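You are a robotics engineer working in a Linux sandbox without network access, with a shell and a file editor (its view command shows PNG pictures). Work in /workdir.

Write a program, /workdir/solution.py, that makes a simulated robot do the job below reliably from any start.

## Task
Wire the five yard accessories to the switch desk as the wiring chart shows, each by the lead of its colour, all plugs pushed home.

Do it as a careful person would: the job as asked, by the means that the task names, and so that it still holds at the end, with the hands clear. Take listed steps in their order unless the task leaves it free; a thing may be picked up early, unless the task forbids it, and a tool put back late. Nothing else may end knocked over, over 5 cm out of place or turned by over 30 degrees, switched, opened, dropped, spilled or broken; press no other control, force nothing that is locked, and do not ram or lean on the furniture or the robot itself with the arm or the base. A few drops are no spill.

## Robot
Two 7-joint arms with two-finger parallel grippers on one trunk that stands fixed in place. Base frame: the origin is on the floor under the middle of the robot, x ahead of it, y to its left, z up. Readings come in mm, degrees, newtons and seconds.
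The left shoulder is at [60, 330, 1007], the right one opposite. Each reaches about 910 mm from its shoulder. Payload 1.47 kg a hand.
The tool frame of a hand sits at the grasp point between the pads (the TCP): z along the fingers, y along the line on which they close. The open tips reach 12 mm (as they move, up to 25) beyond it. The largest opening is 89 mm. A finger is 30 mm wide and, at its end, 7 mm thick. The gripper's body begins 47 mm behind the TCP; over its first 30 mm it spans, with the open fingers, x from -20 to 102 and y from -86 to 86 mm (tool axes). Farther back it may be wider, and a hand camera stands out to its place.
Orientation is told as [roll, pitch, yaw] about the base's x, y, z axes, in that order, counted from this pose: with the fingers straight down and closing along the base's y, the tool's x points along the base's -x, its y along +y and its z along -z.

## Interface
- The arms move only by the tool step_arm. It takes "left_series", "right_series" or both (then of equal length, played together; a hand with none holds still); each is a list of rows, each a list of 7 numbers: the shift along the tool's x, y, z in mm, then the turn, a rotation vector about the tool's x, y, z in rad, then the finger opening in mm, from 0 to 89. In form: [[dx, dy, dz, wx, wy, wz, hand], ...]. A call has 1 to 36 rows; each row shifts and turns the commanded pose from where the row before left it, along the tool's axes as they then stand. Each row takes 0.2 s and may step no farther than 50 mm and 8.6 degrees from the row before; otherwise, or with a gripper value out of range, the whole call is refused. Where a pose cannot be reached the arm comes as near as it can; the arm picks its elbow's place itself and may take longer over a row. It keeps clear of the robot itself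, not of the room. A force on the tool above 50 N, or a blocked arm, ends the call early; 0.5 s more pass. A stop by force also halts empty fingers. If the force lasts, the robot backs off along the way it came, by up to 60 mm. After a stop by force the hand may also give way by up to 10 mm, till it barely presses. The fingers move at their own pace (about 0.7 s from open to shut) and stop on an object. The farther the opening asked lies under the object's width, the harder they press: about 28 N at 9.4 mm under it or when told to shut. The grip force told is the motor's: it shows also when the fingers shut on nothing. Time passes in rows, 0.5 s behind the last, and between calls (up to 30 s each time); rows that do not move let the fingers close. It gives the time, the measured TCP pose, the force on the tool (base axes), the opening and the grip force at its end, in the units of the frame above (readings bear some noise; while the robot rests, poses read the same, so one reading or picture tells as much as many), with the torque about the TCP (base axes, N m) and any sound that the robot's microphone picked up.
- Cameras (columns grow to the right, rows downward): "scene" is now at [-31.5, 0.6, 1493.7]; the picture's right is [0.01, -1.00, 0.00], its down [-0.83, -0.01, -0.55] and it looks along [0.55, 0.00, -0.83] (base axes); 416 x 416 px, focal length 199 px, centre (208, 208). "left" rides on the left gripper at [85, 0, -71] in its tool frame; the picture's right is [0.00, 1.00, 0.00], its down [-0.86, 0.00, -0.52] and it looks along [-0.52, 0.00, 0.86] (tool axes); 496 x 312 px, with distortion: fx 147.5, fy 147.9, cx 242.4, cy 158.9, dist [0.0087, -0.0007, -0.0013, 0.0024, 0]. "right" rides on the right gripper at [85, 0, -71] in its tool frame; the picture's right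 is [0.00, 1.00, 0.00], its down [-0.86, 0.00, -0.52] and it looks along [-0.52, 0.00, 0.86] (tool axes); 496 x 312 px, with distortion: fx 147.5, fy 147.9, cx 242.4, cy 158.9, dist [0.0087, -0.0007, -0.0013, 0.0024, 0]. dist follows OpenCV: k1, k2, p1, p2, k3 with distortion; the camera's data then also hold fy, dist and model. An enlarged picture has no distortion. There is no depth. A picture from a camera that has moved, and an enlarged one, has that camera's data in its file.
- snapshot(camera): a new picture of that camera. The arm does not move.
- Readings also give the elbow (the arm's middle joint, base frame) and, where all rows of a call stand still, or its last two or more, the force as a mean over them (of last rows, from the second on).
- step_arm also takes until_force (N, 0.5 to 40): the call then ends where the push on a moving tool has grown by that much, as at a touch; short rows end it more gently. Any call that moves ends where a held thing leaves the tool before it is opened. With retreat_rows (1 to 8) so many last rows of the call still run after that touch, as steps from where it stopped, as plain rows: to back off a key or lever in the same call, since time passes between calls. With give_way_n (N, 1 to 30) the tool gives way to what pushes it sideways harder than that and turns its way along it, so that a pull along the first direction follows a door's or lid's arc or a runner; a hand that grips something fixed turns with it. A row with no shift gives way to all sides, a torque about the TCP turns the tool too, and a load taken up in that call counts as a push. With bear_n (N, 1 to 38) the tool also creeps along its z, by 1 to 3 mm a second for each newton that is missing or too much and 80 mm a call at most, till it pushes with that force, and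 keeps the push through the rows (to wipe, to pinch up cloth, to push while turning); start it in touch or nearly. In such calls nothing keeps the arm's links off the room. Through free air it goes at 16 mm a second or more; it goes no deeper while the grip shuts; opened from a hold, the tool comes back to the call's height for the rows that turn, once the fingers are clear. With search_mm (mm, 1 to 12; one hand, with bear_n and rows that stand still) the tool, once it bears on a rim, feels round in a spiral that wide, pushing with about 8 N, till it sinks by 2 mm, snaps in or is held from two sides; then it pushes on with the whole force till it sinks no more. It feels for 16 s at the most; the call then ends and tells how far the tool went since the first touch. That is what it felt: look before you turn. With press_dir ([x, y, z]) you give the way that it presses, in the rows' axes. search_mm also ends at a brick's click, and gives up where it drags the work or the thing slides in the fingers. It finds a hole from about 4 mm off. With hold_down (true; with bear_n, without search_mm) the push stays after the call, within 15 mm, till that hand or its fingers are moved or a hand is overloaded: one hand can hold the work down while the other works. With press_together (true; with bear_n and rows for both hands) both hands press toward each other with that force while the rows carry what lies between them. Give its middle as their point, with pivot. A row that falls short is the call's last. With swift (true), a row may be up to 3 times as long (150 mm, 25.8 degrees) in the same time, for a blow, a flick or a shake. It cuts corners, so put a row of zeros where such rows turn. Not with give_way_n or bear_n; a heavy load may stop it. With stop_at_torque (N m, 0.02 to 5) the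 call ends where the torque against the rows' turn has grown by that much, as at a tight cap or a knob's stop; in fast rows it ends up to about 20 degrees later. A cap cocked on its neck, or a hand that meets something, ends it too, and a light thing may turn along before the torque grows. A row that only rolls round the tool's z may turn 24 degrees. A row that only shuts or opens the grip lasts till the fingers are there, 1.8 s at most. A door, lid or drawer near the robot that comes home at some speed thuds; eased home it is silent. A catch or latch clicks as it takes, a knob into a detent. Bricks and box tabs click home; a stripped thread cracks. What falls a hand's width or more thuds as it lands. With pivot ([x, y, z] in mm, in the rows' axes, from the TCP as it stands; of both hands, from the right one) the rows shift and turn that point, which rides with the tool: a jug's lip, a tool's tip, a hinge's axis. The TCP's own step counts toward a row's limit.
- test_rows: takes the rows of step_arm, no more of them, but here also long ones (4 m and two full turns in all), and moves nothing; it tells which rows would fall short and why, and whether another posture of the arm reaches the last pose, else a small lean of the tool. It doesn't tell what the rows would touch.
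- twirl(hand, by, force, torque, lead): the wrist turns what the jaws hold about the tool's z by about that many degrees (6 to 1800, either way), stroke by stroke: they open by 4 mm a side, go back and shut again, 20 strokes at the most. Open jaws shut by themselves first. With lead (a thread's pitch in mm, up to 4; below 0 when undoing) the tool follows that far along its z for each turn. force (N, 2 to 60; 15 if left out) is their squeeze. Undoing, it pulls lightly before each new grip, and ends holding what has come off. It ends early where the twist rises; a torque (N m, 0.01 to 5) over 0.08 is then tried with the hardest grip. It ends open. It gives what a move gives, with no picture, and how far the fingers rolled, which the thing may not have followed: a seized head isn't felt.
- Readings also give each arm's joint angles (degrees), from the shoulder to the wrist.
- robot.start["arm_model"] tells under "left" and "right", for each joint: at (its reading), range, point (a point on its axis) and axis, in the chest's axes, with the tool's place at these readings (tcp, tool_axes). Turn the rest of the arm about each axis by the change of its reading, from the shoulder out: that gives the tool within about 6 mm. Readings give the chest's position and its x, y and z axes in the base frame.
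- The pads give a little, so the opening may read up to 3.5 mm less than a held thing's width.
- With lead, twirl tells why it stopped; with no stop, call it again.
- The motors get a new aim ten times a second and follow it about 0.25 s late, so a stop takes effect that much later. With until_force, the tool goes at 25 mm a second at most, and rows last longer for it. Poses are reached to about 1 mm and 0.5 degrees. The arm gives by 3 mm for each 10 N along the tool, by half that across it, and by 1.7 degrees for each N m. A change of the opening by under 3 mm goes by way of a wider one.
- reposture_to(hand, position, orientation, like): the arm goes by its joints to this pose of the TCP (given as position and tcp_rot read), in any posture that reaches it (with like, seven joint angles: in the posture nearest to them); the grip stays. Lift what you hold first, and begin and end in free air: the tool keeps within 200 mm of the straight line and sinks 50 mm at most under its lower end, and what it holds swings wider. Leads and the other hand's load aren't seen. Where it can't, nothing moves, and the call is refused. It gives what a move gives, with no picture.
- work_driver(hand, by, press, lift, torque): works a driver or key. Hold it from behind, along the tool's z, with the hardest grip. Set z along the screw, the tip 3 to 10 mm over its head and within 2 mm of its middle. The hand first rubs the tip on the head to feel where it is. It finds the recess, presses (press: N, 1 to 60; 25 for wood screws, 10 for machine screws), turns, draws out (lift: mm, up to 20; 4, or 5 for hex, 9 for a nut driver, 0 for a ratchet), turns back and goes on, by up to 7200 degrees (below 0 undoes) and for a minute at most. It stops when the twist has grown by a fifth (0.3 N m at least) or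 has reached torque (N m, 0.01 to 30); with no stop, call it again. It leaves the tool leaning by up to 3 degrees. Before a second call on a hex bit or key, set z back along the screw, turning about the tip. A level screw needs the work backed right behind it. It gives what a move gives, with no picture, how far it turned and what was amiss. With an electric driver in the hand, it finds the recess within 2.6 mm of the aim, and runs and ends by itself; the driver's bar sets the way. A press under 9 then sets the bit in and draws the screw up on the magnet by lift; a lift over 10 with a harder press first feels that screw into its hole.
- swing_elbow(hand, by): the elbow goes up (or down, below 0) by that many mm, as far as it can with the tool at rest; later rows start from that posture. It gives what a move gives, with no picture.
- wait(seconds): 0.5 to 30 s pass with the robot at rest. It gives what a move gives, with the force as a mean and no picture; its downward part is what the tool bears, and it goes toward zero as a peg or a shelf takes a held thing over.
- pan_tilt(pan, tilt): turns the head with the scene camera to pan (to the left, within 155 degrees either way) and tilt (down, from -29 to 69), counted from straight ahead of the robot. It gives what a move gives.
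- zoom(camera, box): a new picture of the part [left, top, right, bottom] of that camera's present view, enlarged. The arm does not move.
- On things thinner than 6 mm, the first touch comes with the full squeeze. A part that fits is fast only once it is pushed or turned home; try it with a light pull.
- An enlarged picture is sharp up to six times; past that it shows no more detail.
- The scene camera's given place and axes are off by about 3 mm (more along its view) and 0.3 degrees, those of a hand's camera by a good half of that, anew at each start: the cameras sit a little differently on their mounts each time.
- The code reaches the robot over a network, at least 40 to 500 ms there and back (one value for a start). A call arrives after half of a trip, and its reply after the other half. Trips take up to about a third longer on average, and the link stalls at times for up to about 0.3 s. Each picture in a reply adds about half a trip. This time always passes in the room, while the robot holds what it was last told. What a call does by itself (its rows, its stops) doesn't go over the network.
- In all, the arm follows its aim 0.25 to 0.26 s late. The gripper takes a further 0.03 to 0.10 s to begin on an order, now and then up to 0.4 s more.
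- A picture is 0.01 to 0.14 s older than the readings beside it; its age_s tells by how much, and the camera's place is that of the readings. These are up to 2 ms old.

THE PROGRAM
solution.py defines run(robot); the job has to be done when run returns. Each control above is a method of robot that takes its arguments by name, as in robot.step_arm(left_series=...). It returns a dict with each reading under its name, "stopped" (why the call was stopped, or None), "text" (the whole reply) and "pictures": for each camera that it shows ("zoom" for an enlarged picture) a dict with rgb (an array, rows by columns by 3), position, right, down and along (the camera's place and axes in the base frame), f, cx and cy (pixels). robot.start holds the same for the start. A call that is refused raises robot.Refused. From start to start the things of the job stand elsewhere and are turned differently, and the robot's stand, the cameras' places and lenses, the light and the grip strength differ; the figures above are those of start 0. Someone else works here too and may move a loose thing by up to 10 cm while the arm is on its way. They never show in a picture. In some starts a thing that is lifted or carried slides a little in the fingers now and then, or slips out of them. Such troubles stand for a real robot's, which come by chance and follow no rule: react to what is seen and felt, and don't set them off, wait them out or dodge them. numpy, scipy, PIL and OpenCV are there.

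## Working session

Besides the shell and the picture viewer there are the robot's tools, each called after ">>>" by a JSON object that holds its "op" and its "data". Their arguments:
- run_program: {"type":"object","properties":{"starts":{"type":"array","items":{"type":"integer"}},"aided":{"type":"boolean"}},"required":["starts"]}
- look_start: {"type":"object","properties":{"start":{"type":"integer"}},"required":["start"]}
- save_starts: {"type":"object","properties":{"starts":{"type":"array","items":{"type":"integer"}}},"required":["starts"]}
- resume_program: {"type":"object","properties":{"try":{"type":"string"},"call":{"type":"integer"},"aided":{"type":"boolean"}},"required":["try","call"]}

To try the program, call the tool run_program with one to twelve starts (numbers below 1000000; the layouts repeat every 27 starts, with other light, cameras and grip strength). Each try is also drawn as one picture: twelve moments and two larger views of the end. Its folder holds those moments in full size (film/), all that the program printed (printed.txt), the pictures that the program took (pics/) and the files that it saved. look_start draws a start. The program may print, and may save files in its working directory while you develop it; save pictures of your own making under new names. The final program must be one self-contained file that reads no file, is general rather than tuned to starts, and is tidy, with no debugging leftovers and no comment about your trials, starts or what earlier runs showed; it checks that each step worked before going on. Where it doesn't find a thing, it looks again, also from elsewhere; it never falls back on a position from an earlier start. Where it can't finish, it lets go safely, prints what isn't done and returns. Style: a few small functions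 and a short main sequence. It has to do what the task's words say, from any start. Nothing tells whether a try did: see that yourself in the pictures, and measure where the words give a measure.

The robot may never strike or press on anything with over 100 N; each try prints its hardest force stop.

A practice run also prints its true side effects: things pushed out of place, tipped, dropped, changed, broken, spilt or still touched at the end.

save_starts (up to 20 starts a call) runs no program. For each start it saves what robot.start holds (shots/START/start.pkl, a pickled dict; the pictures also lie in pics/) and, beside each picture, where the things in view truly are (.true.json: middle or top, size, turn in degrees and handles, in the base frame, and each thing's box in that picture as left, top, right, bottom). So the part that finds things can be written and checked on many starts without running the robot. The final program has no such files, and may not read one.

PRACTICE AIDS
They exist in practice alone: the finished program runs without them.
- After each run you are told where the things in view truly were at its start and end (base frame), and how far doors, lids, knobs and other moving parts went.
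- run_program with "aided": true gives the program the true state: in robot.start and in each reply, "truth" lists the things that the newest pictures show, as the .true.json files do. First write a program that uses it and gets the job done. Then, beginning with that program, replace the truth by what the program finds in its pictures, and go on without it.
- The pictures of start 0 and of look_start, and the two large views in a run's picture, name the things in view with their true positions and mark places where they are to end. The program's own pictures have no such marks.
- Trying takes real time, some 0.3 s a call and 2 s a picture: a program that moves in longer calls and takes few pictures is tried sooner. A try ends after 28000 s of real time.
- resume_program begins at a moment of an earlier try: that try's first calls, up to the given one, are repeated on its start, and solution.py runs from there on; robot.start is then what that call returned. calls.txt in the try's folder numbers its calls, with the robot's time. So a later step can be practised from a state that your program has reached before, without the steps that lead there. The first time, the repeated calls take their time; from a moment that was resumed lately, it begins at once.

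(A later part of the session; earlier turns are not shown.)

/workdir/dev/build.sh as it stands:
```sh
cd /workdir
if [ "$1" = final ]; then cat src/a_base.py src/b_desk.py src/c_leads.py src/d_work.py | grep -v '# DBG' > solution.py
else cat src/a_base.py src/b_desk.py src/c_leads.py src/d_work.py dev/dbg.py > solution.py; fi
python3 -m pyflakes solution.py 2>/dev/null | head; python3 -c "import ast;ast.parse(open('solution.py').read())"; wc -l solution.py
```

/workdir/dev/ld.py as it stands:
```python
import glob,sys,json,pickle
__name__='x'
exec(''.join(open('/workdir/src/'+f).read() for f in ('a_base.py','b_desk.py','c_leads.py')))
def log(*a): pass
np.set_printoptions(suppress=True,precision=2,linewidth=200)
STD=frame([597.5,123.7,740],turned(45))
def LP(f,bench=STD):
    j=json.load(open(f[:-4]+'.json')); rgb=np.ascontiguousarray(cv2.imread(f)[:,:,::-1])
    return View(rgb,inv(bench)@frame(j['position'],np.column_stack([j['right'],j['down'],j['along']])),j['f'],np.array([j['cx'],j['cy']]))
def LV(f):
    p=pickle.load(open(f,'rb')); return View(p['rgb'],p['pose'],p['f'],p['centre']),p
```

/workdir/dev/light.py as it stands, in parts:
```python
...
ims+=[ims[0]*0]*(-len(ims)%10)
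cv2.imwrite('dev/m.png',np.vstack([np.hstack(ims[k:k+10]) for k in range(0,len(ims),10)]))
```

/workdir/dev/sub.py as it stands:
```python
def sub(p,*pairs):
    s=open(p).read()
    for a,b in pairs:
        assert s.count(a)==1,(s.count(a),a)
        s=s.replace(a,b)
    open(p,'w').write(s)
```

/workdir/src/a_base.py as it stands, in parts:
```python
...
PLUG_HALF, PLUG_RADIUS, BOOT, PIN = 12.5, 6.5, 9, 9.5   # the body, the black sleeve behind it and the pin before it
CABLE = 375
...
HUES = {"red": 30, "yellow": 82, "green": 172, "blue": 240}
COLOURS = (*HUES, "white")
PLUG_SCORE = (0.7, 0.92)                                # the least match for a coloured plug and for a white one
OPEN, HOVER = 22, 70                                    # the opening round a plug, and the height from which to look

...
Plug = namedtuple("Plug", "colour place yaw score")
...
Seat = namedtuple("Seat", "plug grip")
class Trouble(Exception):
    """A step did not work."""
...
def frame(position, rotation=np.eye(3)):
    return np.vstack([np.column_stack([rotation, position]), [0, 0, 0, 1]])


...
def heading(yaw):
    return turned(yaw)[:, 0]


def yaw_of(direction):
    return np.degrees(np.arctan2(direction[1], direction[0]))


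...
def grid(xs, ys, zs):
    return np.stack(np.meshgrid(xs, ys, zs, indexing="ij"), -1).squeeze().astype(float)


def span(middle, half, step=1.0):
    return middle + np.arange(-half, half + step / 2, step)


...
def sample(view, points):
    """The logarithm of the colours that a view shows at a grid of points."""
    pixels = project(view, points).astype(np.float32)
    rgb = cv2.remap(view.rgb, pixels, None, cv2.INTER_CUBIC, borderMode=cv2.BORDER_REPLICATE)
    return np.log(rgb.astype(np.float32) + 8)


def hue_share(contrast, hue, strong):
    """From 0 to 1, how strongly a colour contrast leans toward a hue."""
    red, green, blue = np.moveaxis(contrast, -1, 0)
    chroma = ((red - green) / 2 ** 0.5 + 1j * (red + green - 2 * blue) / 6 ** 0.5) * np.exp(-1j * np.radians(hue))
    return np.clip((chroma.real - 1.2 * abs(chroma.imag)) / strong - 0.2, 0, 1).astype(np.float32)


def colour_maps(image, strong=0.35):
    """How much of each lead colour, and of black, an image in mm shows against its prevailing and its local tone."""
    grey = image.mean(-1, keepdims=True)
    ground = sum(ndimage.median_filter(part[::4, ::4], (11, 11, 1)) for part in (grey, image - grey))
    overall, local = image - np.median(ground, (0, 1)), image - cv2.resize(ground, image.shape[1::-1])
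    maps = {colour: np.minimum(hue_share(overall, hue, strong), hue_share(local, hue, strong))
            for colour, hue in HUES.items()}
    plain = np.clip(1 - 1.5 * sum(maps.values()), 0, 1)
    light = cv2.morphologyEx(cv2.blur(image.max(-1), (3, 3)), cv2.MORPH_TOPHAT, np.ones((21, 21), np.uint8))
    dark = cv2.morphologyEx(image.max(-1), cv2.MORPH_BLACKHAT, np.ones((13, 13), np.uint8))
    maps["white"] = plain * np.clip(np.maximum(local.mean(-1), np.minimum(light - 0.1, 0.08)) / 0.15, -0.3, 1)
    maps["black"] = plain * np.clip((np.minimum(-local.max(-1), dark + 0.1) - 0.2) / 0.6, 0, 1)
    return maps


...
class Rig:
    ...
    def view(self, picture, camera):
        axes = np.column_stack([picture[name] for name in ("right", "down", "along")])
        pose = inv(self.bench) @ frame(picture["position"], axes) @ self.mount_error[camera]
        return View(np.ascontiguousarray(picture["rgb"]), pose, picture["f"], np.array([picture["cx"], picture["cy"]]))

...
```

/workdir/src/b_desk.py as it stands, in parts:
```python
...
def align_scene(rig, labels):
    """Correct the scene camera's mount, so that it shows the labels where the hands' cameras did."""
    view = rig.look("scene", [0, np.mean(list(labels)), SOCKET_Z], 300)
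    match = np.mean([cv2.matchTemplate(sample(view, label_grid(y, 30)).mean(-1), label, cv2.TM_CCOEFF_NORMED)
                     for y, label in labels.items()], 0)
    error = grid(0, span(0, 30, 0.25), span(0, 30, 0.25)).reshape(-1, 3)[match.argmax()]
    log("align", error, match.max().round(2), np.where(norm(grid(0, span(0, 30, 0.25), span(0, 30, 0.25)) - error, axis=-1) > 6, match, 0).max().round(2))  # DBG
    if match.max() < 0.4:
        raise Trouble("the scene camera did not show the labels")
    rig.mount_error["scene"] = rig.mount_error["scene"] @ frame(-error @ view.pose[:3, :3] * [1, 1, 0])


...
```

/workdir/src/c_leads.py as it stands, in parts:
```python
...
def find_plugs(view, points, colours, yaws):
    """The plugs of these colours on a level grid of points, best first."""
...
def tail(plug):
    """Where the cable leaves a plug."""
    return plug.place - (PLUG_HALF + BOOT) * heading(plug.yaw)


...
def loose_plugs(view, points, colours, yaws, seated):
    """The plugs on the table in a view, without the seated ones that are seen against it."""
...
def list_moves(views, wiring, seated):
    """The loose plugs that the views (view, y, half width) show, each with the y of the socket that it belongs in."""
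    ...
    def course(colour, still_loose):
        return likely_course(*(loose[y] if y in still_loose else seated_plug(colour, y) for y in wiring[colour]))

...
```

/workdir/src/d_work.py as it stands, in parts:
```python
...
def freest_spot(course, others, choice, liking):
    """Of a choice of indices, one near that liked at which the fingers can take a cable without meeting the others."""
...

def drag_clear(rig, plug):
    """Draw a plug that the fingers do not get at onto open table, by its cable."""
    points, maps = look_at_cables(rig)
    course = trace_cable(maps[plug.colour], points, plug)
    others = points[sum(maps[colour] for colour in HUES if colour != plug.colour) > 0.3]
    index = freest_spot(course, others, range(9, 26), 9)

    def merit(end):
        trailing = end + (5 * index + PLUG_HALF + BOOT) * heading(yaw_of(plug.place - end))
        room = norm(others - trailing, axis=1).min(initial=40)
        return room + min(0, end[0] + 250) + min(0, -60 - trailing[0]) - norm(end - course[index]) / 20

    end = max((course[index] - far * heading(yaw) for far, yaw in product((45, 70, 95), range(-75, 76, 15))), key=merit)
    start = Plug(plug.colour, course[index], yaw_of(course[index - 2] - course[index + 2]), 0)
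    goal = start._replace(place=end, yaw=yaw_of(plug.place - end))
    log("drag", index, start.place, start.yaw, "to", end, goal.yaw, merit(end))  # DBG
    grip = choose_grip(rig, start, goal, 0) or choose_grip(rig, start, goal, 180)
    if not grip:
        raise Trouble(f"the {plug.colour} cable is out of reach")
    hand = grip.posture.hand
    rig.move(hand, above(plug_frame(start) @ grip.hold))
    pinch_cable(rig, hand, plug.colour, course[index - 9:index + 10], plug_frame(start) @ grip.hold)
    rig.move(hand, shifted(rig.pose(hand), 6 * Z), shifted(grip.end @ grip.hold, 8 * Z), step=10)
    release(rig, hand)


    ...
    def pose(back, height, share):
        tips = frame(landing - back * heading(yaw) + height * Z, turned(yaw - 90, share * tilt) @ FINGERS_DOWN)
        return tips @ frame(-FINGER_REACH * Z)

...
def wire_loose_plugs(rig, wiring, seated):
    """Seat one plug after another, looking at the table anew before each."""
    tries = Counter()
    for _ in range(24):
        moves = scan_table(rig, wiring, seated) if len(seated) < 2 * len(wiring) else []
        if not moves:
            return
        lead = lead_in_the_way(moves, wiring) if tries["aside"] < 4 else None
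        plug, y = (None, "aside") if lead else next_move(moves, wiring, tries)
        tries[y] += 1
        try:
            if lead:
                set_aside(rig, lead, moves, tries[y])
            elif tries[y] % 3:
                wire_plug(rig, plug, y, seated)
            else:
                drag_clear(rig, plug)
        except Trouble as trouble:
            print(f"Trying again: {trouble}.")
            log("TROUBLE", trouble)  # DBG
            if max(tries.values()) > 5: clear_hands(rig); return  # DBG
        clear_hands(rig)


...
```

>>> {"op": "run_program", "data": {"starts": [16,109,146,140,116,124,122,138,151,119], "aided": true}}

```text
start 16: the program ran to its end; ended at 145 s after 75 calls; force stops 0; side effects: none; picture: runs/040_start16/film.png
truly, at the start (base frame, mm): red lead middle [584.0, -1.0, 745.0]; red plug middle [627.0, 103.0, 746.0], turned 138.0 degrees; red plug middle [671.0, 74.0, 747.0], turned 142.0 degrees; yellow lead middle [405.0, 229.0, 743.0]; yellow plug middle [473.0, 320.0, 746.0], turned 130.0 degrees; yellow plug middle [506.0, 280.0, 746.0], turned 130.0 degrees; green lead middle [606.0, -9.0, 743.0]; green plug middle [705.0, 47.0, 746.0], turned 106.0 degrees; green plug middle [720.0, -3.0, 746.0], turned 106.0 degrees; blue lead middle [537.0, 97.0, 743.0]; blue plug middle [560.0, 209.0, 746.0], turned 155.0 degrees; blue plug middle [607.0, 187.0, 746.0], turned 155.0 degrees; white lead middle [336.0, 283.0, 743.0]; white plug middle [387.0, 385.0, 746.0], turned 140.0 degrees; white plug middle [427.0, 351.0, 746.0], turned 140.0 degrees; door lever middle [361.0, 660.0, 1021.0], turned to -0.0 degrees (shut 0.0, open 40.0)
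truly, at the end (base frame, mm): red lead middle [584.0, -1.0, 745.0]; red plug middle [627.0, 103.0, 746.0], turned 138.0 degrees; red plug middle [671.0, 74.0, 747.0], turned 142.0 degrees; yellow lead middle [405.0, 229.0, 743.0]; yellow plug middle [473.0, 320.0, 746.0], turned 130.0 degrees; yellow plug middle [506.0, 280.0, 746.0], turned 130.0 degrees; green lead middle [606.0, -9.0, 743.0]; green plug middle [705.0, 47.0, 746.0], turned 106.0 degrees; green plug middle [720.0, -3.0, 746.0], turned 106.0 degrees; blue lead middle [537.0, 97.0, 743.0]; blue plug middle [560.0, 209.0, 746.0], turned 155.0 degrees; blue plug middle [607.0, 187.0, 746.0], turned 155.0 degrees; white lead middle [336.0, 283.0, 743.0]; white plug middle [387.0, 385.0, 746.0], turned 140.0 degrees; white plug middle [427.0, 351.0, 746.0], turned 140.0 degrees; door lever middle [361.0, 660.0, 1021.0], turned to -0.0 degrees (shut 0.0, open 40.0)
truly, parts that move: door lever turns from 0 (shut) to 40 (open) degrees: -0 at the start, -0 to -0 on the way, -0 at the end

start 109: the program ran to its end; ended at 129 s after 74 calls; force stops 0; side effects: none; picture: runs/040_start109/film.png
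truly, at the start (base frame, mm): red lead middle [564.0, -95.0, 743.0]; red plug middle [641.0, -12.0, 747.0], turned 126.0 degrees; red plug middle [670.0, -55.0, 746.0], turned 125.0 degrees; yellow lead middle [395.0, -5.0, 743.0]; yellow plug middle [448.0, 95.0, 746.0], turned 139.0 degrees; yellow plug middle [487.0, 61.0, 746.0], turned 139.0 degrees; green lead middle [567.0, -198.0, 743.0]; green plug middle [658.0, -130.0, 746.0], turned 114.0 degrees; green plug middle [679.0, -177.0, 746.0], turned 114.0 degrees; blue lead middle [546.0, -66.0, 743.0]; blue plug middle [541.0, 41.0, 746.0], turned 159.0 degrees; blue plug middle [601.0, 42.0, 746.0], turned 167.0 degrees; white lead middle [417.0, 105.0, 743.0]; white plug middle [479.0, 178.0, 746.0], turned 151.0 degrees; white plug middle [525.0, 153.0, 746.0], turned 151.0 degrees; door lever middle [361.0, 519.0, 1021.0], turned to -0.0 degrees (shut 0.0, open 40.0)
truly, at the end (base frame, mm): red lead middle [564.0, -95.0, 743.0]; red plug middle [641.0, -12.0, 747.0], turned 126.0 degrees; red plug middle [670.0, -55.0, 746.0], turned 125.0 degrees; yellow lead middle [395.0, -5.0, 743.0]; yellow plug middle [448.0, 95.0, 746.0], turned 139.0 degrees; yellow plug middle [487.0, 61.0, 746.0], turned 139.0 degrees; green lead middle [567.0, -198.0, 743.0]; green plug middle [658.0, -130.0, 746.0], turned 114.0 degrees; green plug middle [679.0, -177.0, 746.0], turned 114.0 degrees; blue lead middle [546.0, -66.0, 743.0]; blue plug middle [541.0, 41.0, 746.0], turned 159.0 degrees; blue plug middle [601.0, 42.0, 746.0], turned 167.0 degrees; white lead middle [417.0, 105.0, 743.0]; white plug middle [479.0, 178.0, 746.0], turned 151.0 degrees; white plug middle [525.0, 153.0, 746.0], turned 151.0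 degrees; door lever middle [361.0, 519.0, 1021.0], turned to -0.0 degrees (shut 0.0, open 40.0)
truly, parts that move: door lever turns from 0 (shut) to 40 (open) degrees: -0 at the start, -0 to -0 on the way, -0 at the end

start 146: the program ran to its end; ended at 137 s after 73 calls; force stops 0; side effects: none; picture: runs/040_start146/film.png
truly, at the start (base frame, mm): red lead middle [517.0, -142.0, 743.0]; red plug middle [582.0, -49.0, 746.0], turned 132.0 degrees; red plug middle [616.0, -88.0, 747.0], turned 132.0 degrees; yellow lead middle [414.0, 33.0, 743.0]; yellow plug middle [450.0, 142.0, 746.0], turned 149.0 degrees; yellow plug middle [494.0, 114.0, 746.0], turned 149.0 degrees; green lead middle [628.0, -96.0, 743.0]; green plug middle [686.0, 2.0, 746.0], turned 136.0 degrees; green plug middle [724.0, -34.0, 746.0], turned 136.0 degrees; blue lead middle [493.0, -54.0, 743.0]; blue plug middle [519.0, 57.0, 746.0], turned 154.0 degrees; blue plug middle [566.0, 34.0, 746.0], turned 154.0 degrees; white lead middle [388.0, 127.0, 743.0]; white plug middle [437.0, 224.0, 746.0], turned 149.0 degrees; white plug middle [482.0, 197.0, 746.0], turned 149.0 degrees; door lever middle [361.0, 519.0, 1021.0], turned to -0.0 degrees (shut 0.0, open 40.0)
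truly, at the end (base frame, mm): red lead middle [517.0, -142.0, 743.0]; red plug middle [582.0, -49.0, 746.0], turned 132.0 degrees; red plug middle [616.0, -88.0, 747.0], turned 132.0 degrees; yellow lead middle [414.0, 33.0, 743.0]; yellow plug middle [450.0, 142.0, 746.0], turned 149.0 degrees; yellow plug middle [494.0, 114.0, 746.0], turned 149.0 degrees; green lead middle [628.0, -96.0, 743.0]; green plug middle [686.0, 2.0, 746.0], turned 136.0 degrees; green plug middle [724.0, -34.0, 746.0], turned 136.0 degrees; blue lead middle [493.0, -54.0, 743.0]; blue plug middle [519.0, 57.0, 746.0], turned 154.0 degrees; blue plug middle [566.0, 34.0, 746.0], turned 154.0 degrees; white lead middle [388.0, 127.0, 743.0]; white plug middle [437.0, 224.0, 746.0], turned 149.0 degrees; white plug middle [482.0, 197.0, 746.0], turned 149.0 degrees; door lever middle [361.0, 519.0, 1021.0], turned to -0.0 degrees (shut 0.0, open 40.0)
truly, parts that move: door lever turns from 0 (shut) to 40 (open) degrees: -0 at the start, -0 to -0 on the way, -0 at the end

start 140: the program ran to its end; ended at 144 s after 76 calls; force stops 0; side effects: none; picture: runs/040_start140/film.png
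truly, at the start (base frame, mm): red lead middle [467.0, -120.0, 742.0]; red plug middle [505.0, -13.0, 746.0], turned 147.0 degrees; red plug middle [549.0, -41.0, 746.0], turned 147.0 degrees; yellow lead middle [434.0, 74.0, 743.0]; yellow plug middle [497.0, 169.0, 746.0], turned 133.0 degrees; yellow plug middle [533.0, 131.0, 746.0], turned 133.0 degrees; green lead middle [633.0, -219.0, 743.0]; green plug middle [676.0, -113.0, 746.0], turned 144.0 degrees; green plug middle [719.0, -143.0, 746.0], turned 144.0 degrees; blue lead middle [566.0, -49.0, 743.0]; blue plug middle [628.0, 46.0, 746.0], turned 133.0 degrees; blue plug middle [664.0, 8.0, 746.0], turned 133.0 degrees; white lead middle [287.0, 104.0, 743.0]; white plug middle [355.0, 195.0, 746.0], turned 130.0 degrees; white plug middle [389.0, 155.0, 746.0], turned 130.0 degrees; door lever middle [361.0, 519.0, 1021.0], turned to -0.0 degrees (shut 0.0, open 40.0)
truly, at the end (base frame, mm): red lead middle [467.0, -120.0, 742.0]; red plug middle [505.0, -13.0, 746.0], turned 147.0 degrees; red plug middle [549.0, -41.0, 746.0], turned 147.0 degrees; yellow lead middle [434.0, 74.0, 743.0]; yellow plug middle [497.0, 169.0, 746.0], turned 133.0 degrees; yellow plug middle [533.0, 131.0, 746.0], turned 133.0 degrees; green lead middle [633.0, -219.0, 743.0]; green plug middle [676.0, -113.0, 746.0], turned 144.0 degrees; green plug middle [719.0, -143.0, 746.0], turned 144.0 degrees; blue lead middle [566.0, -49.0, 743.0]; blue plug middle [628.0, 46.0, 746.0], turned 133.0 degrees; blue plug middle [664.0, 8.0, 746.0], turned 133.0 degrees; white lead middle [287.0, 104.0, 743.0]; white plug middle [355.0, 195.0, 746.0], turned 130.0 degrees; white plug middle [389.0, 155.0, 746.0], turned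 130.0 degrees; door lever middle [361.0, 519.0, 1021.0], turned to -0.0 degrees (shut 0.0, open 40.0)
truly, parts that move: door lever turns from 0 (shut) to 40 (open) degrees: -0 at the start, -0 to -0 on the way, -0 at the end

start 116: the program ran to its end; ended at 139 s after 76 calls; force stops 0; side effects: none; picture: runs/040_start116/film.png
truly, at the start (base frame, mm): red lead middle [541.0, -156.0, 743.0]; red plug middle [589.0, -52.0, 746.0], turned 142.0 degrees; red plug middle [630.0, -85.0, 746.0], turned 142.0 degrees; yellow lead middle [442.0, 80.0, 743.0]; yellow plug middle [508.0, 172.0, 746.0], turned 132.0 degrees; yellow plug middle [543.0, 133.0, 746.0], turned 132.0 degrees; green lead middle [671.0, -269.0, 743.0]; green plug middle [658.0, -156.0, 746.0], turned 173.0 degrees; green plug middle [709.0, -162.0, 746.0], turned 173.0 degrees; blue lead middle [499.0, -13.0, 743.0]; blue plug middle [555.0, 86.0, 746.0], turned 137.0 degrees; blue plug middle [593.0, 50.0, 746.0], turned 137.0 degrees; white lead middle [372.0, 31.0, 743.0]; white plug middle [418.0, 135.0, 746.0], turned 142.0 degrees; white plug middle [460.0, 104.0, 746.0], turned 141.0 degrees; door lever middle [361.0, 519.0, 1021.0], turned to -0.0 degrees (shut 0.0, open 40.0)
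truly, at the end (base frame, mm): red lead middle [541.0, -156.0, 743.0]; red plug middle [589.0, -52.0, 746.0], turned 142.0 degrees; red plug middle [630.0, -85.0, 746.0], turned 142.0 degrees; yellow lead middle [442.0, 80.0, 743.0]; yellow plug middle [508.0, 172.0, 746.0], turned 132.0 degrees; yellow plug middle [543.0, 133.0, 746.0], turned 132.0 degrees; green lead middle [671.0, -269.0, 743.0]; green plug middle [658.0, -156.0, 746.0], turned 173.0 degrees; green plug middle [709.0, -162.0, 746.0], turned 173.0 degrees; blue lead middle [499.0, -13.0, 743.0]; blue plug middle [555.0, 86.0, 746.0], turned 137.0 degrees; blue plug middle [593.0, 50.0, 746.0], turned 137.0 degrees; white lead middle [372.0, 31.0, 743.0]; white plug middle [418.0, 135.0, 746.0], turned 142.0 degrees; white plug middle [460.0, 104.0, 746.0], turned 141.0 degrees; door lever middle [361.0, 519.0, 1021.0], turned to -0.0 degrees (shut 0.0, open 40.0)
truly, parts that move: door lever turns from 0 (shut) to 40 (open) degrees: -0 at the start, -0 to -0 on the way, -0 at the end

start 124: the program ran to its end; ended at 131 s after 75 calls; force stops 0; side effects: none; picture: runs/040_start124/film.png
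truly, at the start (base frame, mm): red lead middle [584.0, -1.0, 745.0]; red plug middle [627.0, 103.0, 746.0], turned 138.0 degrees; red plug middle [671.0, 74.0, 747.0], turned 142.0 degrees; yellow lead middle [405.0, 229.0, 743.0]; yellow plug middle [473.0, 320.0, 746.0], turned 130.0 degrees; yellow plug middle [506.0, 280.0, 746.0], turned 130.0 degrees; green lead middle [606.0, -9.0, 743.0]; green plug middle [705.0, 47.0, 746.0], turned 106.0 degrees; green plug middle [720.0, -3.0, 746.0], turned 106.0 degrees; blue lead middle [537.0, 97.0, 743.0]; blue plug middle [560.0, 209.0, 746.0], turned 155.0 degrees; blue plug middle [607.0, 187.0, 746.0], turned 155.0 degrees; white lead middle [336.0, 283.0, 743.0]; white plug middle [387.0, 385.0, 746.0], turned 140.0 degrees; white plug middle [427.0, 351.0, 746.0], turned 140.0 degrees; door lever middle [361.0, 660.0, 1021.0], turned to -0.0 degrees (shut 0.0, open 40.0)
truly, at the end (base frame, mm): red lead middle [584.0, -1.0, 745.0]; red plug middle [627.0, 103.0, 746.0], turned 138.0 degrees; red plug middle [671.0, 74.0, 747.0], turned 142.0 degrees; yellow lead middle [405.0, 229.0, 743.0]; yellow plug middle [473.0, 320.0, 746.0], turned 130.0 degrees; yellow plug middle [506.0, 280.0, 746.0], turned 130.0 degrees; green lead middle [606.0, -9.0, 743.0]; green plug middle [705.0, 47.0, 746.0], turned 106.0 degrees; green plug middle [720.0, -3.0, 746.0], turned 106.0 degrees; blue lead middle [537.0, 97.0, 743.0]; blue plug middle [560.0, 209.0, 746.0], turned 155.0 degrees; blue plug middle [607.0, 187.0, 746.0], turned 155.0 degrees; white lead middle [336.0, 283.0, 743.0]; white plug middle [387.0, 385.0, 746.0], turned 140.0 degrees; white plug middle [427.0, 351.0, 746.0], turned 140.0 degrees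; door lever middle [361.0, 660.0, 1021.0], turned to -0.0 degrees (shut 0.0, open 40.0)
truly, parts that move: door lever turns from 0 (shut) to 40 (open) degrees: -0 at the start, -0 to -0 on the way, -0 at the end

start 122: the program ran to its end; ended at 144 s after 74 calls; force stops 0; side effects: none; picture: runs/040_start122/film.png
truly, at the start (base frame, mm): red lead middle [276.0, -294.0, 743.0]; red plug middle [381.0, -332.0, 746.0], turned 62.0 degrees; red plug middle [357.0, -376.0, 746.0], turned 56.0 degrees; yellow lead middle [305.0, -139.0, 743.0]; yellow plug middle [419.0, -138.0, 746.0], turned 78.0 degrees; yellow plug middle [407.0, -189.0, 746.0], turned 77.0 degrees; green lead middle [339.0, -511.0, 743.0]; green plug middle [452.0, -505.0, 746.0], turned 80.0 degrees; green plug middle [443.0, -556.0, 746.0], turned 80.0 degrees; blue lead middle [317.0, -240.0, 744.0]; blue plug middle [431.0, -231.0, 746.0], turned 83.0 degrees; blue plug middle [423.0, -283.0, 746.0], turned 79.0 degrees; white lead middle [292.0, -128.0, 745.0]; white plug middle [370.0, -44.0, 746.0], turned 126.0 degrees; white plug middle [397.0, -86.0, 747.0], turned 124.0 degrees; door lever middle [622.0, 211.0, 1021.0], turned to -0.0 degrees (shut 0.0, open 40.0)
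truly, at the end (base frame, mm): red lead middle [276.0, -294.0, 743.0]; red plug middle [381.0, -332.0, 746.0], turned 62.0 degrees; red plug middle [357.0, -376.0, 746.0], turned 56.0 degrees; yellow lead middle [305.0, -139.0, 743.0]; yellow plug middle [419.0, -138.0, 746.0], turned 78.0 degrees; yellow plug middle [407.0, -189.0, 746.0], turned 77.0 degrees; green lead middle [339.0, -511.0, 743.0]; green plug middle [452.0, -505.0, 746.0], turned 80.0 degrees; green plug middle [443.0, -556.0, 746.0], turned 80.0 degrees; blue lead middle [317.0, -240.0, 744.0]; blue plug middle [431.0, -231.0, 746.0], turned 83.0 degrees; blue plug middle [423.0, -283.0, 746.0], turned 79.0 degrees; white lead middle [292.0, -128.0, 745.0]; white plug middle [370.0, -44.0, 746.0], turned 126.0 degrees; white plug middle [397.0, -86.0, 747.0], turned 124.0 degrees
truly, parts that move: door lever turns from 0 (shut) to 40 (open) degrees: -0 at the start, -0 to -0 on the way, -0 at the end

start 138: the program ran to its end; ended at 135 s after 71 calls; force stops 0; side effects: none; picture: runs/040_start138/film.png
truly, at the start (base frame, mm): red lead middle [520.0, 51.0, 743.0]; red plug middle [620.0, 105.0, 746.0], turned 105.0 degrees; red plug middle [634.0, 55.0, 746.0], turned 109.0 degrees; yellow lead middle [370.0, 134.0, 743.0]; yellow plug middle [406.0, 241.0, 746.0], turned 148.0 degrees; yellow plug middle [451.0, 214.0, 746.0], turned 148.0 degrees; green lead middle [620.0, -30.0, 743.0]; green plug middle [708.0, 43.0, 746.0], turned 116.0 degrees; green plug middle [731.0, -4.0, 746.0], turned 116.0 degrees; blue lead middle [508.0, 65.0, 744.0]; blue plug middle [547.0, 173.0, 746.0], turned 144.0 degrees; blue plug middle [589.0, 143.0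, 747.0], turned 145.0 degrees; white lead middle [294.0, 248.0, 743.0]; white plug middle [368.0, 335.0, 746.0], turned 127.0 degrees; white plug middle [399.0, 294.0, 746.0], turned 127.0 degrees; door lever middle [326.0, 625.0, 1021.0], turned to -0.0 degrees (shut 0.0, open 40.0)
truly, at the end (base frame, mm): red lead middle [520.0, 51.0, 743.0]; red plug middle [620.0, 105.0, 746.0], turned 105.0 degrees; red plug middle [634.0, 55.0, 746.0], turned 109.0 degrees; yellow lead middle [370.0, 134.0, 743.0]; yellow plug middle [406.0, 241.0, 746.0], turned 148.0 degrees; yellow plug middle [451.0, 214.0, 746.0], turned 148.0 degrees; green lead middle [620.0, -30.0, 743.0]; green plug middle [708.0, 43.0, 746.0], turned 116.0 degrees; green plug middle [731.0, -4.0, 746.0], turned 116.0 degrees; blue lead middle [508.0, 65.0, 744.0]; blue plug middle [547.0, 173.0, 746.0], turned 144.0 degrees; blue plug middle [589.0, 143.0, 747.0], turned 145.0 degrees; white lead middle [294.0, 248.0, 743.0]; white plug middle [368.0, 335.0, 746.0], turned 127.0 degrees; white plug middle [399.0, 294.0, 746.0], turned 127.0 degrees; door lever middle [326.0, 625.0, 1021.0], turned to -0.0 degrees (shut 0.0, open 40.0)
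truly, parts that move: door lever turns from 0 (shut) to 40 (open) degrees: -0 at the start, -0 to -0 on the way, -0 at the end

start 151: the program ran to its end; ended at 130 s after 75 calls; force stops 0; side effects: none; picture: runs/040_start151/film.png
truly, at the start (base frame, mm): red lead middle [584.0, -1.0, 745.0]; red plug middle [627.0, 103.0, 746.0], turned 138.0 degrees; red plug middle [671.0, 74.0, 747.0], turned 142.0 degrees; yellow lead middle [405.0, 229.0, 743.0]; yellow plug middle [473.0, 320.0, 746.0], turned 130.0 degrees; yellow plug middle [506.0, 280.0, 746.0], turned 130.0 degrees; green lead middle [606.0, -9.0, 743.0]; green plug middle [705.0, 47.0, 746.0], turned 106.0 degrees; green plug middle [720.0, -3.0, 746.0], turned 106.0 degrees; blue lead middle [537.0, 97.0, 743.0]; blue plug middle [560.0, 209.0, 746.0], turned 155.0 degrees; blue plug middle [607.0, 187.0, 746.0], turned 155.0 degrees; white lead middle [336.0, 283.0, 743.0]; white plug middle [387.0, 385.0, 746.0], turned 140.0 degrees; white plug middle [427.0, 351.0, 746.0], turned 140.0 degrees
truly, at the end (base frame, mm): red lead middle [584.0, -1.0, 745.0]; red plug middle [627.0, 103.0, 746.0], turned 138.0 degrees; red plug middle [671.0, 74.0, 747.0], turned 142.0 degrees; yellow lead middle [405.0, 229.0, 743.0]; yellow plug middle [473.0, 320.0, 746.0], turned 130.0 degrees; yellow plug middle [506.0, 280.0, 746.0], turned 130.0 degrees; green lead middle [606.0, -9.0, 743.0]; green plug middle [705.0, 47.0, 746.0], turned 106.0 degrees; green plug middle [720.0, -3.0, 746.0], turned 106.0 degrees; blue lead middle [537.0, 97.0, 743.0]; blue plug middle [560.0, 209.0, 746.0], turned 155.0 degrees; blue plug middle [607.0, 187.0, 746.0],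 turned 155.0 degrees; white lead middle [336.0, 283.0, 743.0]; white plug middle [387.0, 385.0, 746.0], turned 140.0 degrees; white plug middle [427.0, 351.0, 746.0], turned 140.0 degrees; door lever middle [361.0, 660.0, 1021.0], turned to -0.0 degrees (shut 0.0, open 40.0)
truly, parts that move: door turns from 0 (shut) to 100 (open) degrees: 0 at the start, 0 to 0 on the way, 0 at the end; door lever turns from 0 (shut) to 40 (open) degrees: -0 at the start, -0 to -0 on the way, -0 at the end

start 119: the program ran to its end; ended at 131 s after 72 calls; force stops 0; side effects: none; picture: runs/040_start119/film.png
truly, at the start (base frame, mm): red lead middle [517.0, -142.0, 743.0]; red plug middle [582.0, -49.0, 746.0], turned 132.0 degrees; red plug middle [616.0, -88.0, 747.0], turned 132.0 degrees; yellow lead middle [414.0, 33.0, 743.0]; yellow plug middle [450.0, 142.0, 746.0], turned 149.0 degrees; yellow plug middle [494.0, 114.0, 746.0], turned 149.0 degrees; green lead middle [628.0, -96.0, 743.0]; green plug middle [686.0, 2.0, 746.0], turned 136.0 degrees; green plug middle [724.0, -34.0, 746.0], turned 136.0 degrees; blue lead middle [493.0, -54.0, 743.0]; blue plug middle [519.0, 57.0, 746.0], turned 154.0 degrees; blue plug middle [566.0, 34.0, 746.0], turned 154.0 degrees; white lead middle [388.0, 127.0, 743.0]; white plug middle [437.0, 224.0, 746.0], turned 149.0 degrees; white plug middle [482.0, 197.0, 746.0], turned 149.0 degrees; door lever middle [361.0, 519.0, 1021.0], turned to -0.0 degrees (shut 0.0, open 40.0)
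truly, at the end (base frame, mm): red lead middle [517.0, -142.0, 743.0]; red plug middle [582.0, -49.0, 746.0], turned 132.0 degrees; red plug middle [616.0, -88.0, 747.0], turned 132.0 degrees; yellow lead middle [414.0, 33.0, 743.0]; yellow plug middle [450.0, 142.0, 746.0], turned 149.0 degrees; yellow plug middle [494.0, 114.0, 746.0], turned 149.0 degrees; green lead middle [628.0, -96.0, 743.0]; green plug middle [686.0, 2.0, 746.0], turned 136.0 degrees; green plug middle [724.0, -34.0, 746.0], turned 136.0 degrees; blue lead middle [493.0, -54.0, 743.0]; blue plug middle [519.0, 57.0, 746.0], turned 154.0 degrees; blue plug middle [566.0, 34.0, 746.0], turned 154.0 degrees; white lead middle [388.0, 127.0, 743.0]; white plug middle [437.0, 224.0, 746.0], turned 149.0 degrees; white plug middle [482.0, 197.0, 746.0], turned 149.0 degrees; door lever middle [361.0, 519.0, 1021.0], turned to -0.0 degrees (shut 0.0, open 40.0)
truly, parts that move: door lever turns from 0 (shut) to 40 (open) degrees: -0 at the start, -0 to -0 on the way, -0 at the end
```

```bash
cd /workdir; for d in runs/037_*; do echo $d $(grep -E '^(align)' $d/log.txt) $(grep -E '^survey' $d/log.txt | cut -c1-9) $(grep -E '^\{' $d/log.txt | tr -d " '" | sed 's/\.0//g'); done
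```

```text
runs/037_*grep: runs/037_*/log.txt: No such file or directory
grep: runs/037_*/log.txt: No such file or directory
grep: runs/037_*/log.txt: No such file or directory
```

```bash
cd /workdir; for d in runs/040_*; do echo $d $(grep -E '^(align)' $d/log.txt) $(grep -E '^survey' $d/log.txt | cut -c1-9) $(grep -E '^\{' $d/log.txt | tr -d " '" | sed 's/\.0//g'); done
cat > dev/t_d2.py <<'E'
# scores of true and false detections: t_d2.py [patch.py] ; data: run 040 (all views) and older scans/sights
exec(open('/workdir/dev/ld.py').read())
cv2.setNumThreads(1)
for a in sys.argv[1:]:
    if a.endswith('.py'): exec(open(a).read())
import concurrent.futures as cf
part_kernel_=part_kernel
def one(f):
    v,p=LV(f); T=p['truth']; o=[]
    if not T: return o
    if 'sight' in f:
        g=Plug(*p['plug']); t=[t for t in T if t[0]==g.colour and norm(t[1]-g.place)<16]
        if not t: return o
        fs=find_plugs(v,grid(span(g.place[0],70),span(g.place[1],70),g.place[2]),[g.colour],span(g.yaw,30,3))
        s=next((q for q in fs if norm(q.place-g.place)<22),None)
        return [('close',f,g.colour,1,s.score if s else 0,norm((s.place-t[0][1])[:2]) if s else 0,g.place)]
    kind='scene' if v.pose[2,3]>500 else 'hand'; y=p['y']; half=200 if kind=='scene' else 120
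    sd={i:Seat(Plug(t[0],t[1],0,0),None) for i,t in enumerate(T) if t[1][2]>22}
    fs=[q for q in loose_plugs(v,grid(span(-150,180),span(y,half+30),PLUG_RADIUS),COLOURS,range(-180,180,10),sd) if abs(q.place[1]-y)<half]
    for t in T:
        if t[1][2]<22 and abs(t[1][1]-y)<half-8:
            c=[q for q in fs if q.colour==t[0] and norm((q.place-t[1])[:2])<13][:1]
            o.append((kind,f,t[0],1,c[0].score if c else 0,norm((c[0].place-t[1])[:2]) if c else 0,t[1].round()))
    return o+[(kind,f,q.colour,0,q.score,0,q.place) for q in fs if all(t[0]!=q.colour or norm((q.place-t[1])[:2])>13 for t in T)]
F=sorted(glob.glob('runs/040*/s*.pkl'))
if 'old' in sys.argv: F=sorted(glob.glob('runs/02[2-5]*/scan*.pkl'))[::7]+sorted(glob.glob('runs/031_start4[23]/scan*.pkl'))[::5]+sorted(glob.glob('runs/02[2-5]*/sight*.pkl'))[::2]
with cf.ThreadPoolExecutor(4) as ex: R=sum(ex.map(one,F),[])
nm=lambda x:x[1].split('start')[1][:-4].replace('scan','').replace('sight','s')
for kind in ('scene','hand','close'):
    for c in COLOURS:
        t=sorted([x for x in R if x[0]==kind and x[2]==c and x[3]],key=lambda x:x[4]); f=sorted([x for x in R if x[0]==kind and x[2]==c and not x[3]],key=lambda x:-x[4])
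        if t: print(kind,c,len(t),'T',*[f'{nm(x)}:{x[4]:.2f}' for x in t[:4]],f'med {t[len(t)//2][4]:.2f} err {max(x[5] for x in t):.0f} F',*[f'{nm(x)}:{x[4]:.2f}({x[6][0]:.0f},{x[6][1]:.0f})' for x in f[:3] if x[4]>.55])
E
nproc; time python3 dev/t_d2.py
```

```text
runs/040_start109 align [ 0. 0.5 -1.5] 0.68 0.27 survey 23 {red:[76,-152],yellow:[211,38],green:[0,-212],blue:[152,-38],white:[-76,-271]}
runs/040_start116 align [0. 6.2 5.2] 0.64 0.23 survey 21 {red:[76,-153],yellow:[211,38],green:[0,-213],blue:[152,-38],white:[-76,-273]}
runs/040_start119 align [0. 1.2 2.5] 0.72 0.24 survey 21 {red:[76,-152],yellow:[212,38],green:[0,-212],blue:[152,-38],white:[-76,-272]}
runs/040_start122 align [0. 5.5 6.5] 0.57 0.29 survey 22 {red:[75,-152],yellow:[211,37],green:[0,-213],blue:[152,-38],white:[-75,-274]}
runs/040_start124 align [ 0. 0. -8.] 0.64 0.24 survey 23 {red:[76,-152],yellow:[212,38],green:[0,-213],blue:[152,-38],white:[-76,-272]}
runs/040_start138 align [ 0. -0.5 -2. ] 0.46 0.26 survey 23 {red:[76,-152],yellow:[211,38],green:[0,-212],blue:[152,-38],white:[-76,-271]}
runs/040_start140 align [0. 6.2 3.5] 0.74 0.27 survey 21 {red:[75,-152],yellow:[211,38],green:[0,-212],blue:[152,-38],white:[-76,-272]}
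runs/040_start146 align [ 0. -2. -3.] 0.78 0.29 survey 23 {red:[76,-152],yellow:[212,38],green:[0,-212],blue:[152,-38],white:[-76,-272]}
runs/040_start151 align [ 0. 3.2 -5.8] 0.56 0.23 survey 22 {red:[76,-152],yellow:[212,38],green:[0,-212],blue:[152,-38],white:[-76,-272]}
runs/040_start16 align [0. 5.5 8.5] 0.6 0.23 survey 19 {red:[76,-152],yellow:[212,38],green:[0,-212],blue:[152,-38],white:[-76,-272]}
2
scene red 20 T 122/01:1.19 146/01:1.19 140/00:1.20 140/00:1.20 med 1.25 err 4 F
scene yellow 20 T 16/00:0.54 16/00:0.61 124/00:1.12 124/00:1.15 med 1.26 err 4 F 140/00:0.61(-16,104)
scene green 20 T 124/01:1.01 140/01:1.01 124/01:1.02 16/01:1.03 med 1.16 err 5 F 140/01:0.56(-137,-281) 140/01:0.55(-143,-234)
scene blue 20 T 140/01:1.22 109/00:1.27 124/00:1.31 146/00:1.31 med 1.33 err 3 F 109/00:0.55(-129,-35)
scene white 20 T 16/00:0.83 16/00:0.90 116/00:1.20 116/00:1.25 med 1.40 err 4 F 140/00:0.92(-290,256) 16/01:0.91(-330,-196) 124/00:0.90(-294,249)
hand red 22 T 138/04:1.31 146/04:1.33 119/04:1.33 124/04:1.34 med 1.39 err 3 F 146/02:0.57(-310,254) 146/02:0.56(-288,259) 109/05:0.56(-176,-272)
hand yellow 33 T 16/02:1.02 16/02:1.02 16/03:1.07 124/02:1.09 med 1.27 err 4 F 140/02:0.69(-17,102) 146/02:0.58(-310,254) 146/02:0.56(-288,259)
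hand green 21 T 116/05:0.89 140/05:0.94 109/05:0.95 140/05:0.98 med 1.23 err 5 F 140/04:0.58(-146,-231) 124/04:0.58(-106,-213) 146/02:0.57(-310,254)
hand blue 30 T 124/03:1.25 116/04:1.27 119/04:1.29 124/03:1.32 med 1.39 err 3 F 119/03:0.57(-133,-6) 122/03:0.57(-118,-40) 146/03:0.57(-133,-6)
hand white 22 T 16/02:1.01 16/02:1.20 116/02:1.46 116/02:1.46 med 1.55 err 5 F 109/02:0.92(-206,249) 122/02:0.91(-18,248) 124/02:0.91(-208,289)
close yellow 10 T 146/s02:1.36 16/s02:1.36 124/s02:1.39 151/s02:1.40 med 1.41 err 3 F
close green 10 T 116/s03:1.05 140/s03:1.20 122/s03:1.32 119/s03:1.32 med 1.34 err 3 F
close white 20 T 16/s01:0.86 16/s00:1.08 116/s01:1.22 146/s01:1.23 med 1.51 err 3 F
real	1m28.777s
user	2m54.263s
sys	0m0.912s
```

```bash
cd /workdir; cat > /tmp/p1.py <<'E'
def colour_maps(image, strong=0.35):
    grey = image.mean(-1, keepdims=True)
    ground = sum(ndimage.median_filter(part[::4, ::4], (11, 11, 1)) for part in (grey, image - grey))
    overall, local = image - np.median(ground, (0, 1)), image - cv2.resize(ground, image.shape[1::-1])
    maps = {colour: np.minimum(hue_share(overall, hue, strong), hue_share(local, hue, strong))
            for colour, hue in HUES.items()}
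    plain = np.clip(1 - 1.5 * sum(maps.values()), 0, 1)
    light = cv2.morphologyEx(cv2.blur(image.max(-1), (3, 3)), cv2.MORPH_TOPHAT, np.ones((21, 21), np.uint8))
    dark = cv2.morphologyEx(image.max(-1), cv2.MORPH_BLACKHAT, np.ones((13, 13), np.uint8))
    maps["white"] = plain * np.clip(np.maximum(local.mean(-1), np.minimum(light - 0.1, 0.08)) / 0.15, -0.3, 1)
    maps["black"] = np.maximum(plain, maps["yellow"]) * np.clip((np.minimum(-local.max(-1), dark + 0.1) - 0.2) / 0.6, 0, 1)
    return maps
E
python3 dev/t_d2.py /tmp/p1.py | grep -E 'yellow|white|green'
cat > /tmp/t.py <<'E'
exec(open('/workdir/dev/ld.py').read())
ims=[]
for f,c in (('16/scan00','yellow'),('16/scan00','white'),('16/sight01','white')):
    v,p=LV(f'runs/040_start{f}.pkl'); t=[t for t in p['truth'] if t[0]==c][1]
    im=np.exp(sample(v,grid(span(t[1][0],40,.25),span(t[1][1],40,.25),6.5)))-8; ims.append(im[...,::-1].clip(0,255))
    print(c,np.round(im[160,120:204:8]).astype(int).tolist(), 'boot',np.round(im[92,144:184:8]).astype(int).tolist())
cv2.imwrite('dev/m.png',np.hstack(ims).astype(np.uint8))
E
python3 /tmp/t.py
```

```text
scene yellow 20 T 16/00:0.79 16/00:0.82 109/00:1.27 109/00:1.31 med 1.41 err 3 F 140/00:0.61(-16,104) 119/00:0.57(-122,105) 116/00:0.57(-65,44)
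scene green 20 T 124/01:1.01 140/01:1.01 124/01:1.02 16/01:1.03 med 1.16 err 5 F 140/01:0.56(-137,-281) 140/01:0.55(-143,-234)
scene white 20 T 16/00:0.86 16/00:0.96 116/00:1.27 124/00:1.32 med 1.42 err 3 F 140/00:0.92(-290,256) 16/01:0.91(-330,-196) 124/00:0.90(-294,249)
hand yellow 33 T 119/03:1.21 124/02:1.25 138/03:1.26 16/02:1.26 med 1.39 err 4 F 140/02:0.69(-17,102) 119/02:0.59(-124,113) 122/03:0.58(-134,49)
hand green 21 T 116/05:0.89 140/05:0.94 109/05:0.95 140/05:0.98 med 1.23 err 5 F 140/04:0.58(-146,-231) 124/04:0.58(-106,-213) 146/02:0.57(-310,254)
hand white 22 T 16/02:1.02 16/02:1.21 116/02:1.46 116/02:1.46 med 1.55 err 5 F 109/02:0.92(-206,249) 122/02:0.91(-18,248) 124/02:0.91(-208,289)
close yellow 10 T 16/s02:1.36 146/s02:1.38 138/s02:1.41 119/s02:1.43 med 1.43 err 2 F
close green 10 T 116/s03:1.05 140/s03:1.20 122/s03:1.32 119/s03:1.32 med 1.34 err 3 F
close white 20 T 16/s01:0.87 16/s00:1.09 116/s01:1.23 146/s01:1.23 med 1.51 err 3 F
yellow [[146, 123, 99], [145, 114, 79], [184, 140, 47], [255, 220, 75], [255, 229, 81], [255, 242, 104], [255, 251, 131], [255, 255, 164], [255, 254, 176], [222, 198, 137], [202, 173, 137]] boot [[176, 146, 112], [162, 131, 99], [47, 26, 7], [84, 66, 50], [88, 60, 32]]
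white [[127, 105, 82], [133, 111, 84], [197, 175, 143], [255, 255, 227], [255, 254, 232], [255, 255, 247], [255, 255, 254], [255, 255, 254], [255, 255, 254], [187, 166, 140], [192, 162, 131]] boot [[54, 38, 20], [72, 57, 44], [76, 59, 44], [131, 108, 85], [182, 152, 121]]
white [[63, 54, 42], [58, 51, 40], [103, 87, 63], [137, 121, 99], [191, 172, 143], [211, 193, 163], [214, 209, 179], [216, 219, 201], [218, 221, 222], [130, 116, 95], [138, 125, 102]] boot [[11, 8, 4], [23, 19, 14], [40, 32, 24], [119, 107, 88], [115, 101, 82]]
```

View /workdir/dev/m.png

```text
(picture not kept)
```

```bash
cd /workdir; grep -n 'PLUG_SCORE\|match.max() < 0.4\|maps\["black"\] =' src/*.py
cat > /tmp/e.py <<'E'
exec(open('dev/sub.py').read())
sub('src/a_base.py',('''    maps["black"] = plain * np.clip((np.minimum(-local.max(-1), dark + 0.1) - 0.2) / 0.6, 0, 1)
''','''    depth = np.clip((np.minimum(-local.max(-1), dark + 0.1) - 0.2) / 0.6, 0, 1)
    maps["black"] = depth * np.maximum(plain, maps["yellow"])       # warm light turns black to brown
'''),('''PLUG_SCORE = (0.7, 0.92)                                # the least match for a coloured plug and for a white one
''','''LIKELY, SURE = 0.7, 1.0                                 # the matches at which a plug is likely and is sure
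'''))
sub('src/b_desk.py',('''    if match.max() < 0.4:
        raise Trouble("the scene camera did not show the labels")
    rig.mount_error["scene"] = rig.mount_error["scene"] @ frame(-error @ view.pose[:3, :3] * [1, 1, 0])
''','''    if match.max() > 0.35:
        rig.mount_error["scene"] = rig.mount_error["scene"] @ frame(-error @ view.pose[:3, :3] * [1, 1, 0])
'''))
E
python3 /tmp/e.py; sed -n '/^def list_moves/,/^def sight_plug/p' src/c_leads.py
```

```text
src/a_base.py:31:PLUG_SCORE = (0.7, 0.92)                                # the least match for a coloured plug and for a white one
src/a_base.py:117:    maps["black"] = plain * np.clip((np.minimum(-local.max(-1), dark + 0.1) - 0.2) / 0.6, 0, 1)
src/b_desk.py:90:    if match.max() < 0.4:
src/c_leads.py:117:             if abs(plug.place[1] - y) < half and plug.score > PLUG_SCORE[plug.colour == "white"]]
src/c_leads.py:155:        if any(seen.score > max(PLUG_SCORE) for seen in near):
def list_moves(views, wiring, seated):
    """The loose plugs that the views (view, y, half width) show, each with the y of the socket that it belongs in."""
    free = {colour: [y for y in ys if y not in seated] for colour, ys in wiring.items()}
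    colours = [colour for colour in COLOURS if free[colour]]
    found = [plug for view, y, half in views
             for plug in loose_plugs(view, grid(span(-150, 180), span(y, half + 30), PLUG_RADIUS), colours,
                                     range(-180, 180, 10), seated)
             if abs(plug.place[1] - y) < half and plug.score > PLUG_SCORE[plug.colour == "white"]]
    moves = []
    for colour in colours:
        plugs = []
        for plug in sorted(found, key=lambda plug: -plug.score):
            if plug.colour == colour and all(norm(plug.place - other.place) > 12 for other in plugs):
                plugs.append(plug)
        plugs = plugs[:len(free[colour])]
        leftward = np.cross(Z, sum((heading(plug.yaw) for plug in plugs), X / 2))
        plugs.sort(key=lambda plug: -plug.place @ leftward)
        if len(plugs) == 1:
            free[colour].sort(key=lambda y: abs(y - plugs[0].place[1]))
        moves += zip(plugs, free[colour])
    return moves


def scan_table(rig, wiring, seated):
    """The moves still to make, from the scene camera and, if plugs are missing there, from the hands' as well."""
    views = scene_views(rig)
    moves = list_moves(views, wiring, seated)
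    check_scan(rig, views, moves)  # DBG
    if len(moves) + len(seated) < 2 * len(wiring):
        views += hand_views(rig)
        moves = list_moves(views, wiring, seated)
        check_scan(rig, views[2:], moves)  # DBG
    return moves


def sight_plug(rig, hand, plug, pose, seated):
```

```bash
cd /workdir; cat > /tmp/e.py <<'E'
exec(open('dev/sub.py').read())
sub('src/a_base.py',('''LIKELY, SURE = 0.7, 1.0                                 # the matches at which a plug is likely and is sure
''','''LIKELY, LIKELY_WHITE, SURE = 0.7, 0.93, 1.0             # how well a picture must match a plug
'''))
sub('src/c_leads.py',('plug.score > PLUG_SCORE[plug.colour == "white"]]','plug.score > (LIKELY if plug.colour in HUES else LIKELY_WHITE)]'),
('seen.score > max(PLUG_SCORE)','seen.score > SURE'),
('''def scan_table(rig, wiring, seated):
    """The moves still to make, from the scene camera and, if plugs are missing there, from the hands' as well."""
''','''def scan_table(rig, wiring, seated, in_doubt):
    """The moves still to make, from the scene camera and, in doubt, from the hands' cameras as well."""
'''),('''    if len(moves) + len(seated) < 2 * len(wiring):
''','''    if in_doubt or sum(plug.score > SURE for plug, _ in moves) + len(seated) < 2 * len(wiring):
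'''))
sub('src/d_work.py',('''    tries = Counter()
    for _ in range(24):
        moves = scan_table(rig, wiring, seated) if len(seated) < 2 * len(wiring) else []
''','''    tries, in_doubt = Counter(), False
    for _ in range(24):
        moves = scan_table(rig, wiring, seated, in_doubt) if len(seated) < 2 * len(wiring) else []
'''),('''                drag_clear(rig, plug)
        except Trouble as trouble:
            print(f"Trying again: {trouble}.")
''','''                drag_clear(rig, plug, seated)
            in_doubt = False
        except Trouble as trouble:
            print(f"Trying again: {trouble}.")
            in_doubt = True
'''),('def drag_clear(rig, plug):','def drag_clear(rig, plug, seated):'),
('''    index = freest_spot(course, others, range(9, 26), 9)

    def merit(end):
        trailing = end + (5 * index + PLUG_HALF + BOOT) * heading(yaw_of(plug.place - end))
        room = norm(others - trailing, axis=1).min(initial=40)
        return room + min(0, end[0] + 250) + min(0, -60 - trailing[0]) - norm(end - course[index]) / 20
''','''    index = freest_spot(course, others, range(9, 26), 9)
    anchors = [tail(seat.plug) for seat in seated.values() if seat.plug.colour == plug.colour]

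    def merit(end):
        trailing = end + (5 * index + PLUG_HALF + BOOT) * heading(yaw_of(plug.place - end))
        room = norm(others - trailing, axis=1).min(initial=40)
        margins = [end[0] + 250, -60 - trailing[0], *(CABLE - 5 * index - 30 - norm(end - at) for at in anchors)]
        return room + np.minimum(0, margins).sum() - norm(end - course[index]) / 20
'''))
E
python3 /tmp/e.py; bash dev/build.sh final; awk 'length>120' solution.py; cp solution.py dev/final_v4.py; python3 - <<'E'
exec(open('/workdir/dev/ld.py').read())
W=dict(red=[76,-152],yellow=[212,38],green=[0,-212],blue=[152,-38],white=[-76,-272])
V=[(v,p['y'],p['half']) for v,p in map(LV,sorted(glob.glob('runs/040_start16/scan*.pkl')))]
for vs in (V[:2],V): print([(p.colour[0],*p.place[:2].astype(int).tolist(),round(float(p.score),2)) for p,y in list_moves(vs,W,{})])
E
```

```text
1034 solution.py
[('r', -90, -136, 1.23), ('r', -80, -185, 1.26), ('y', -47, 125, 0.82), ('y', -52, 74, 0.79), ('g', -75, -231, 1.06), ('g', -99, -277, 1.03), ('b', -64, -12, 1.39), ('b', -46, -61, 1.38), ('w', -63, 233, 0.96)]
[('r', -94, -136, 1.43), ('r', -83, -185, 1.34), ('y', -50, 125, 1.31), ('y', -54, 73, 1.37), ('g', -78, -231, 1.29), ('g', -99, -277, 1.03), ('b', -65, -13, 1.48), ('b', -48, -62, 1.43), ('w', -63, 235, 1.21), ('w', -59, 183, 1.02)]
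```

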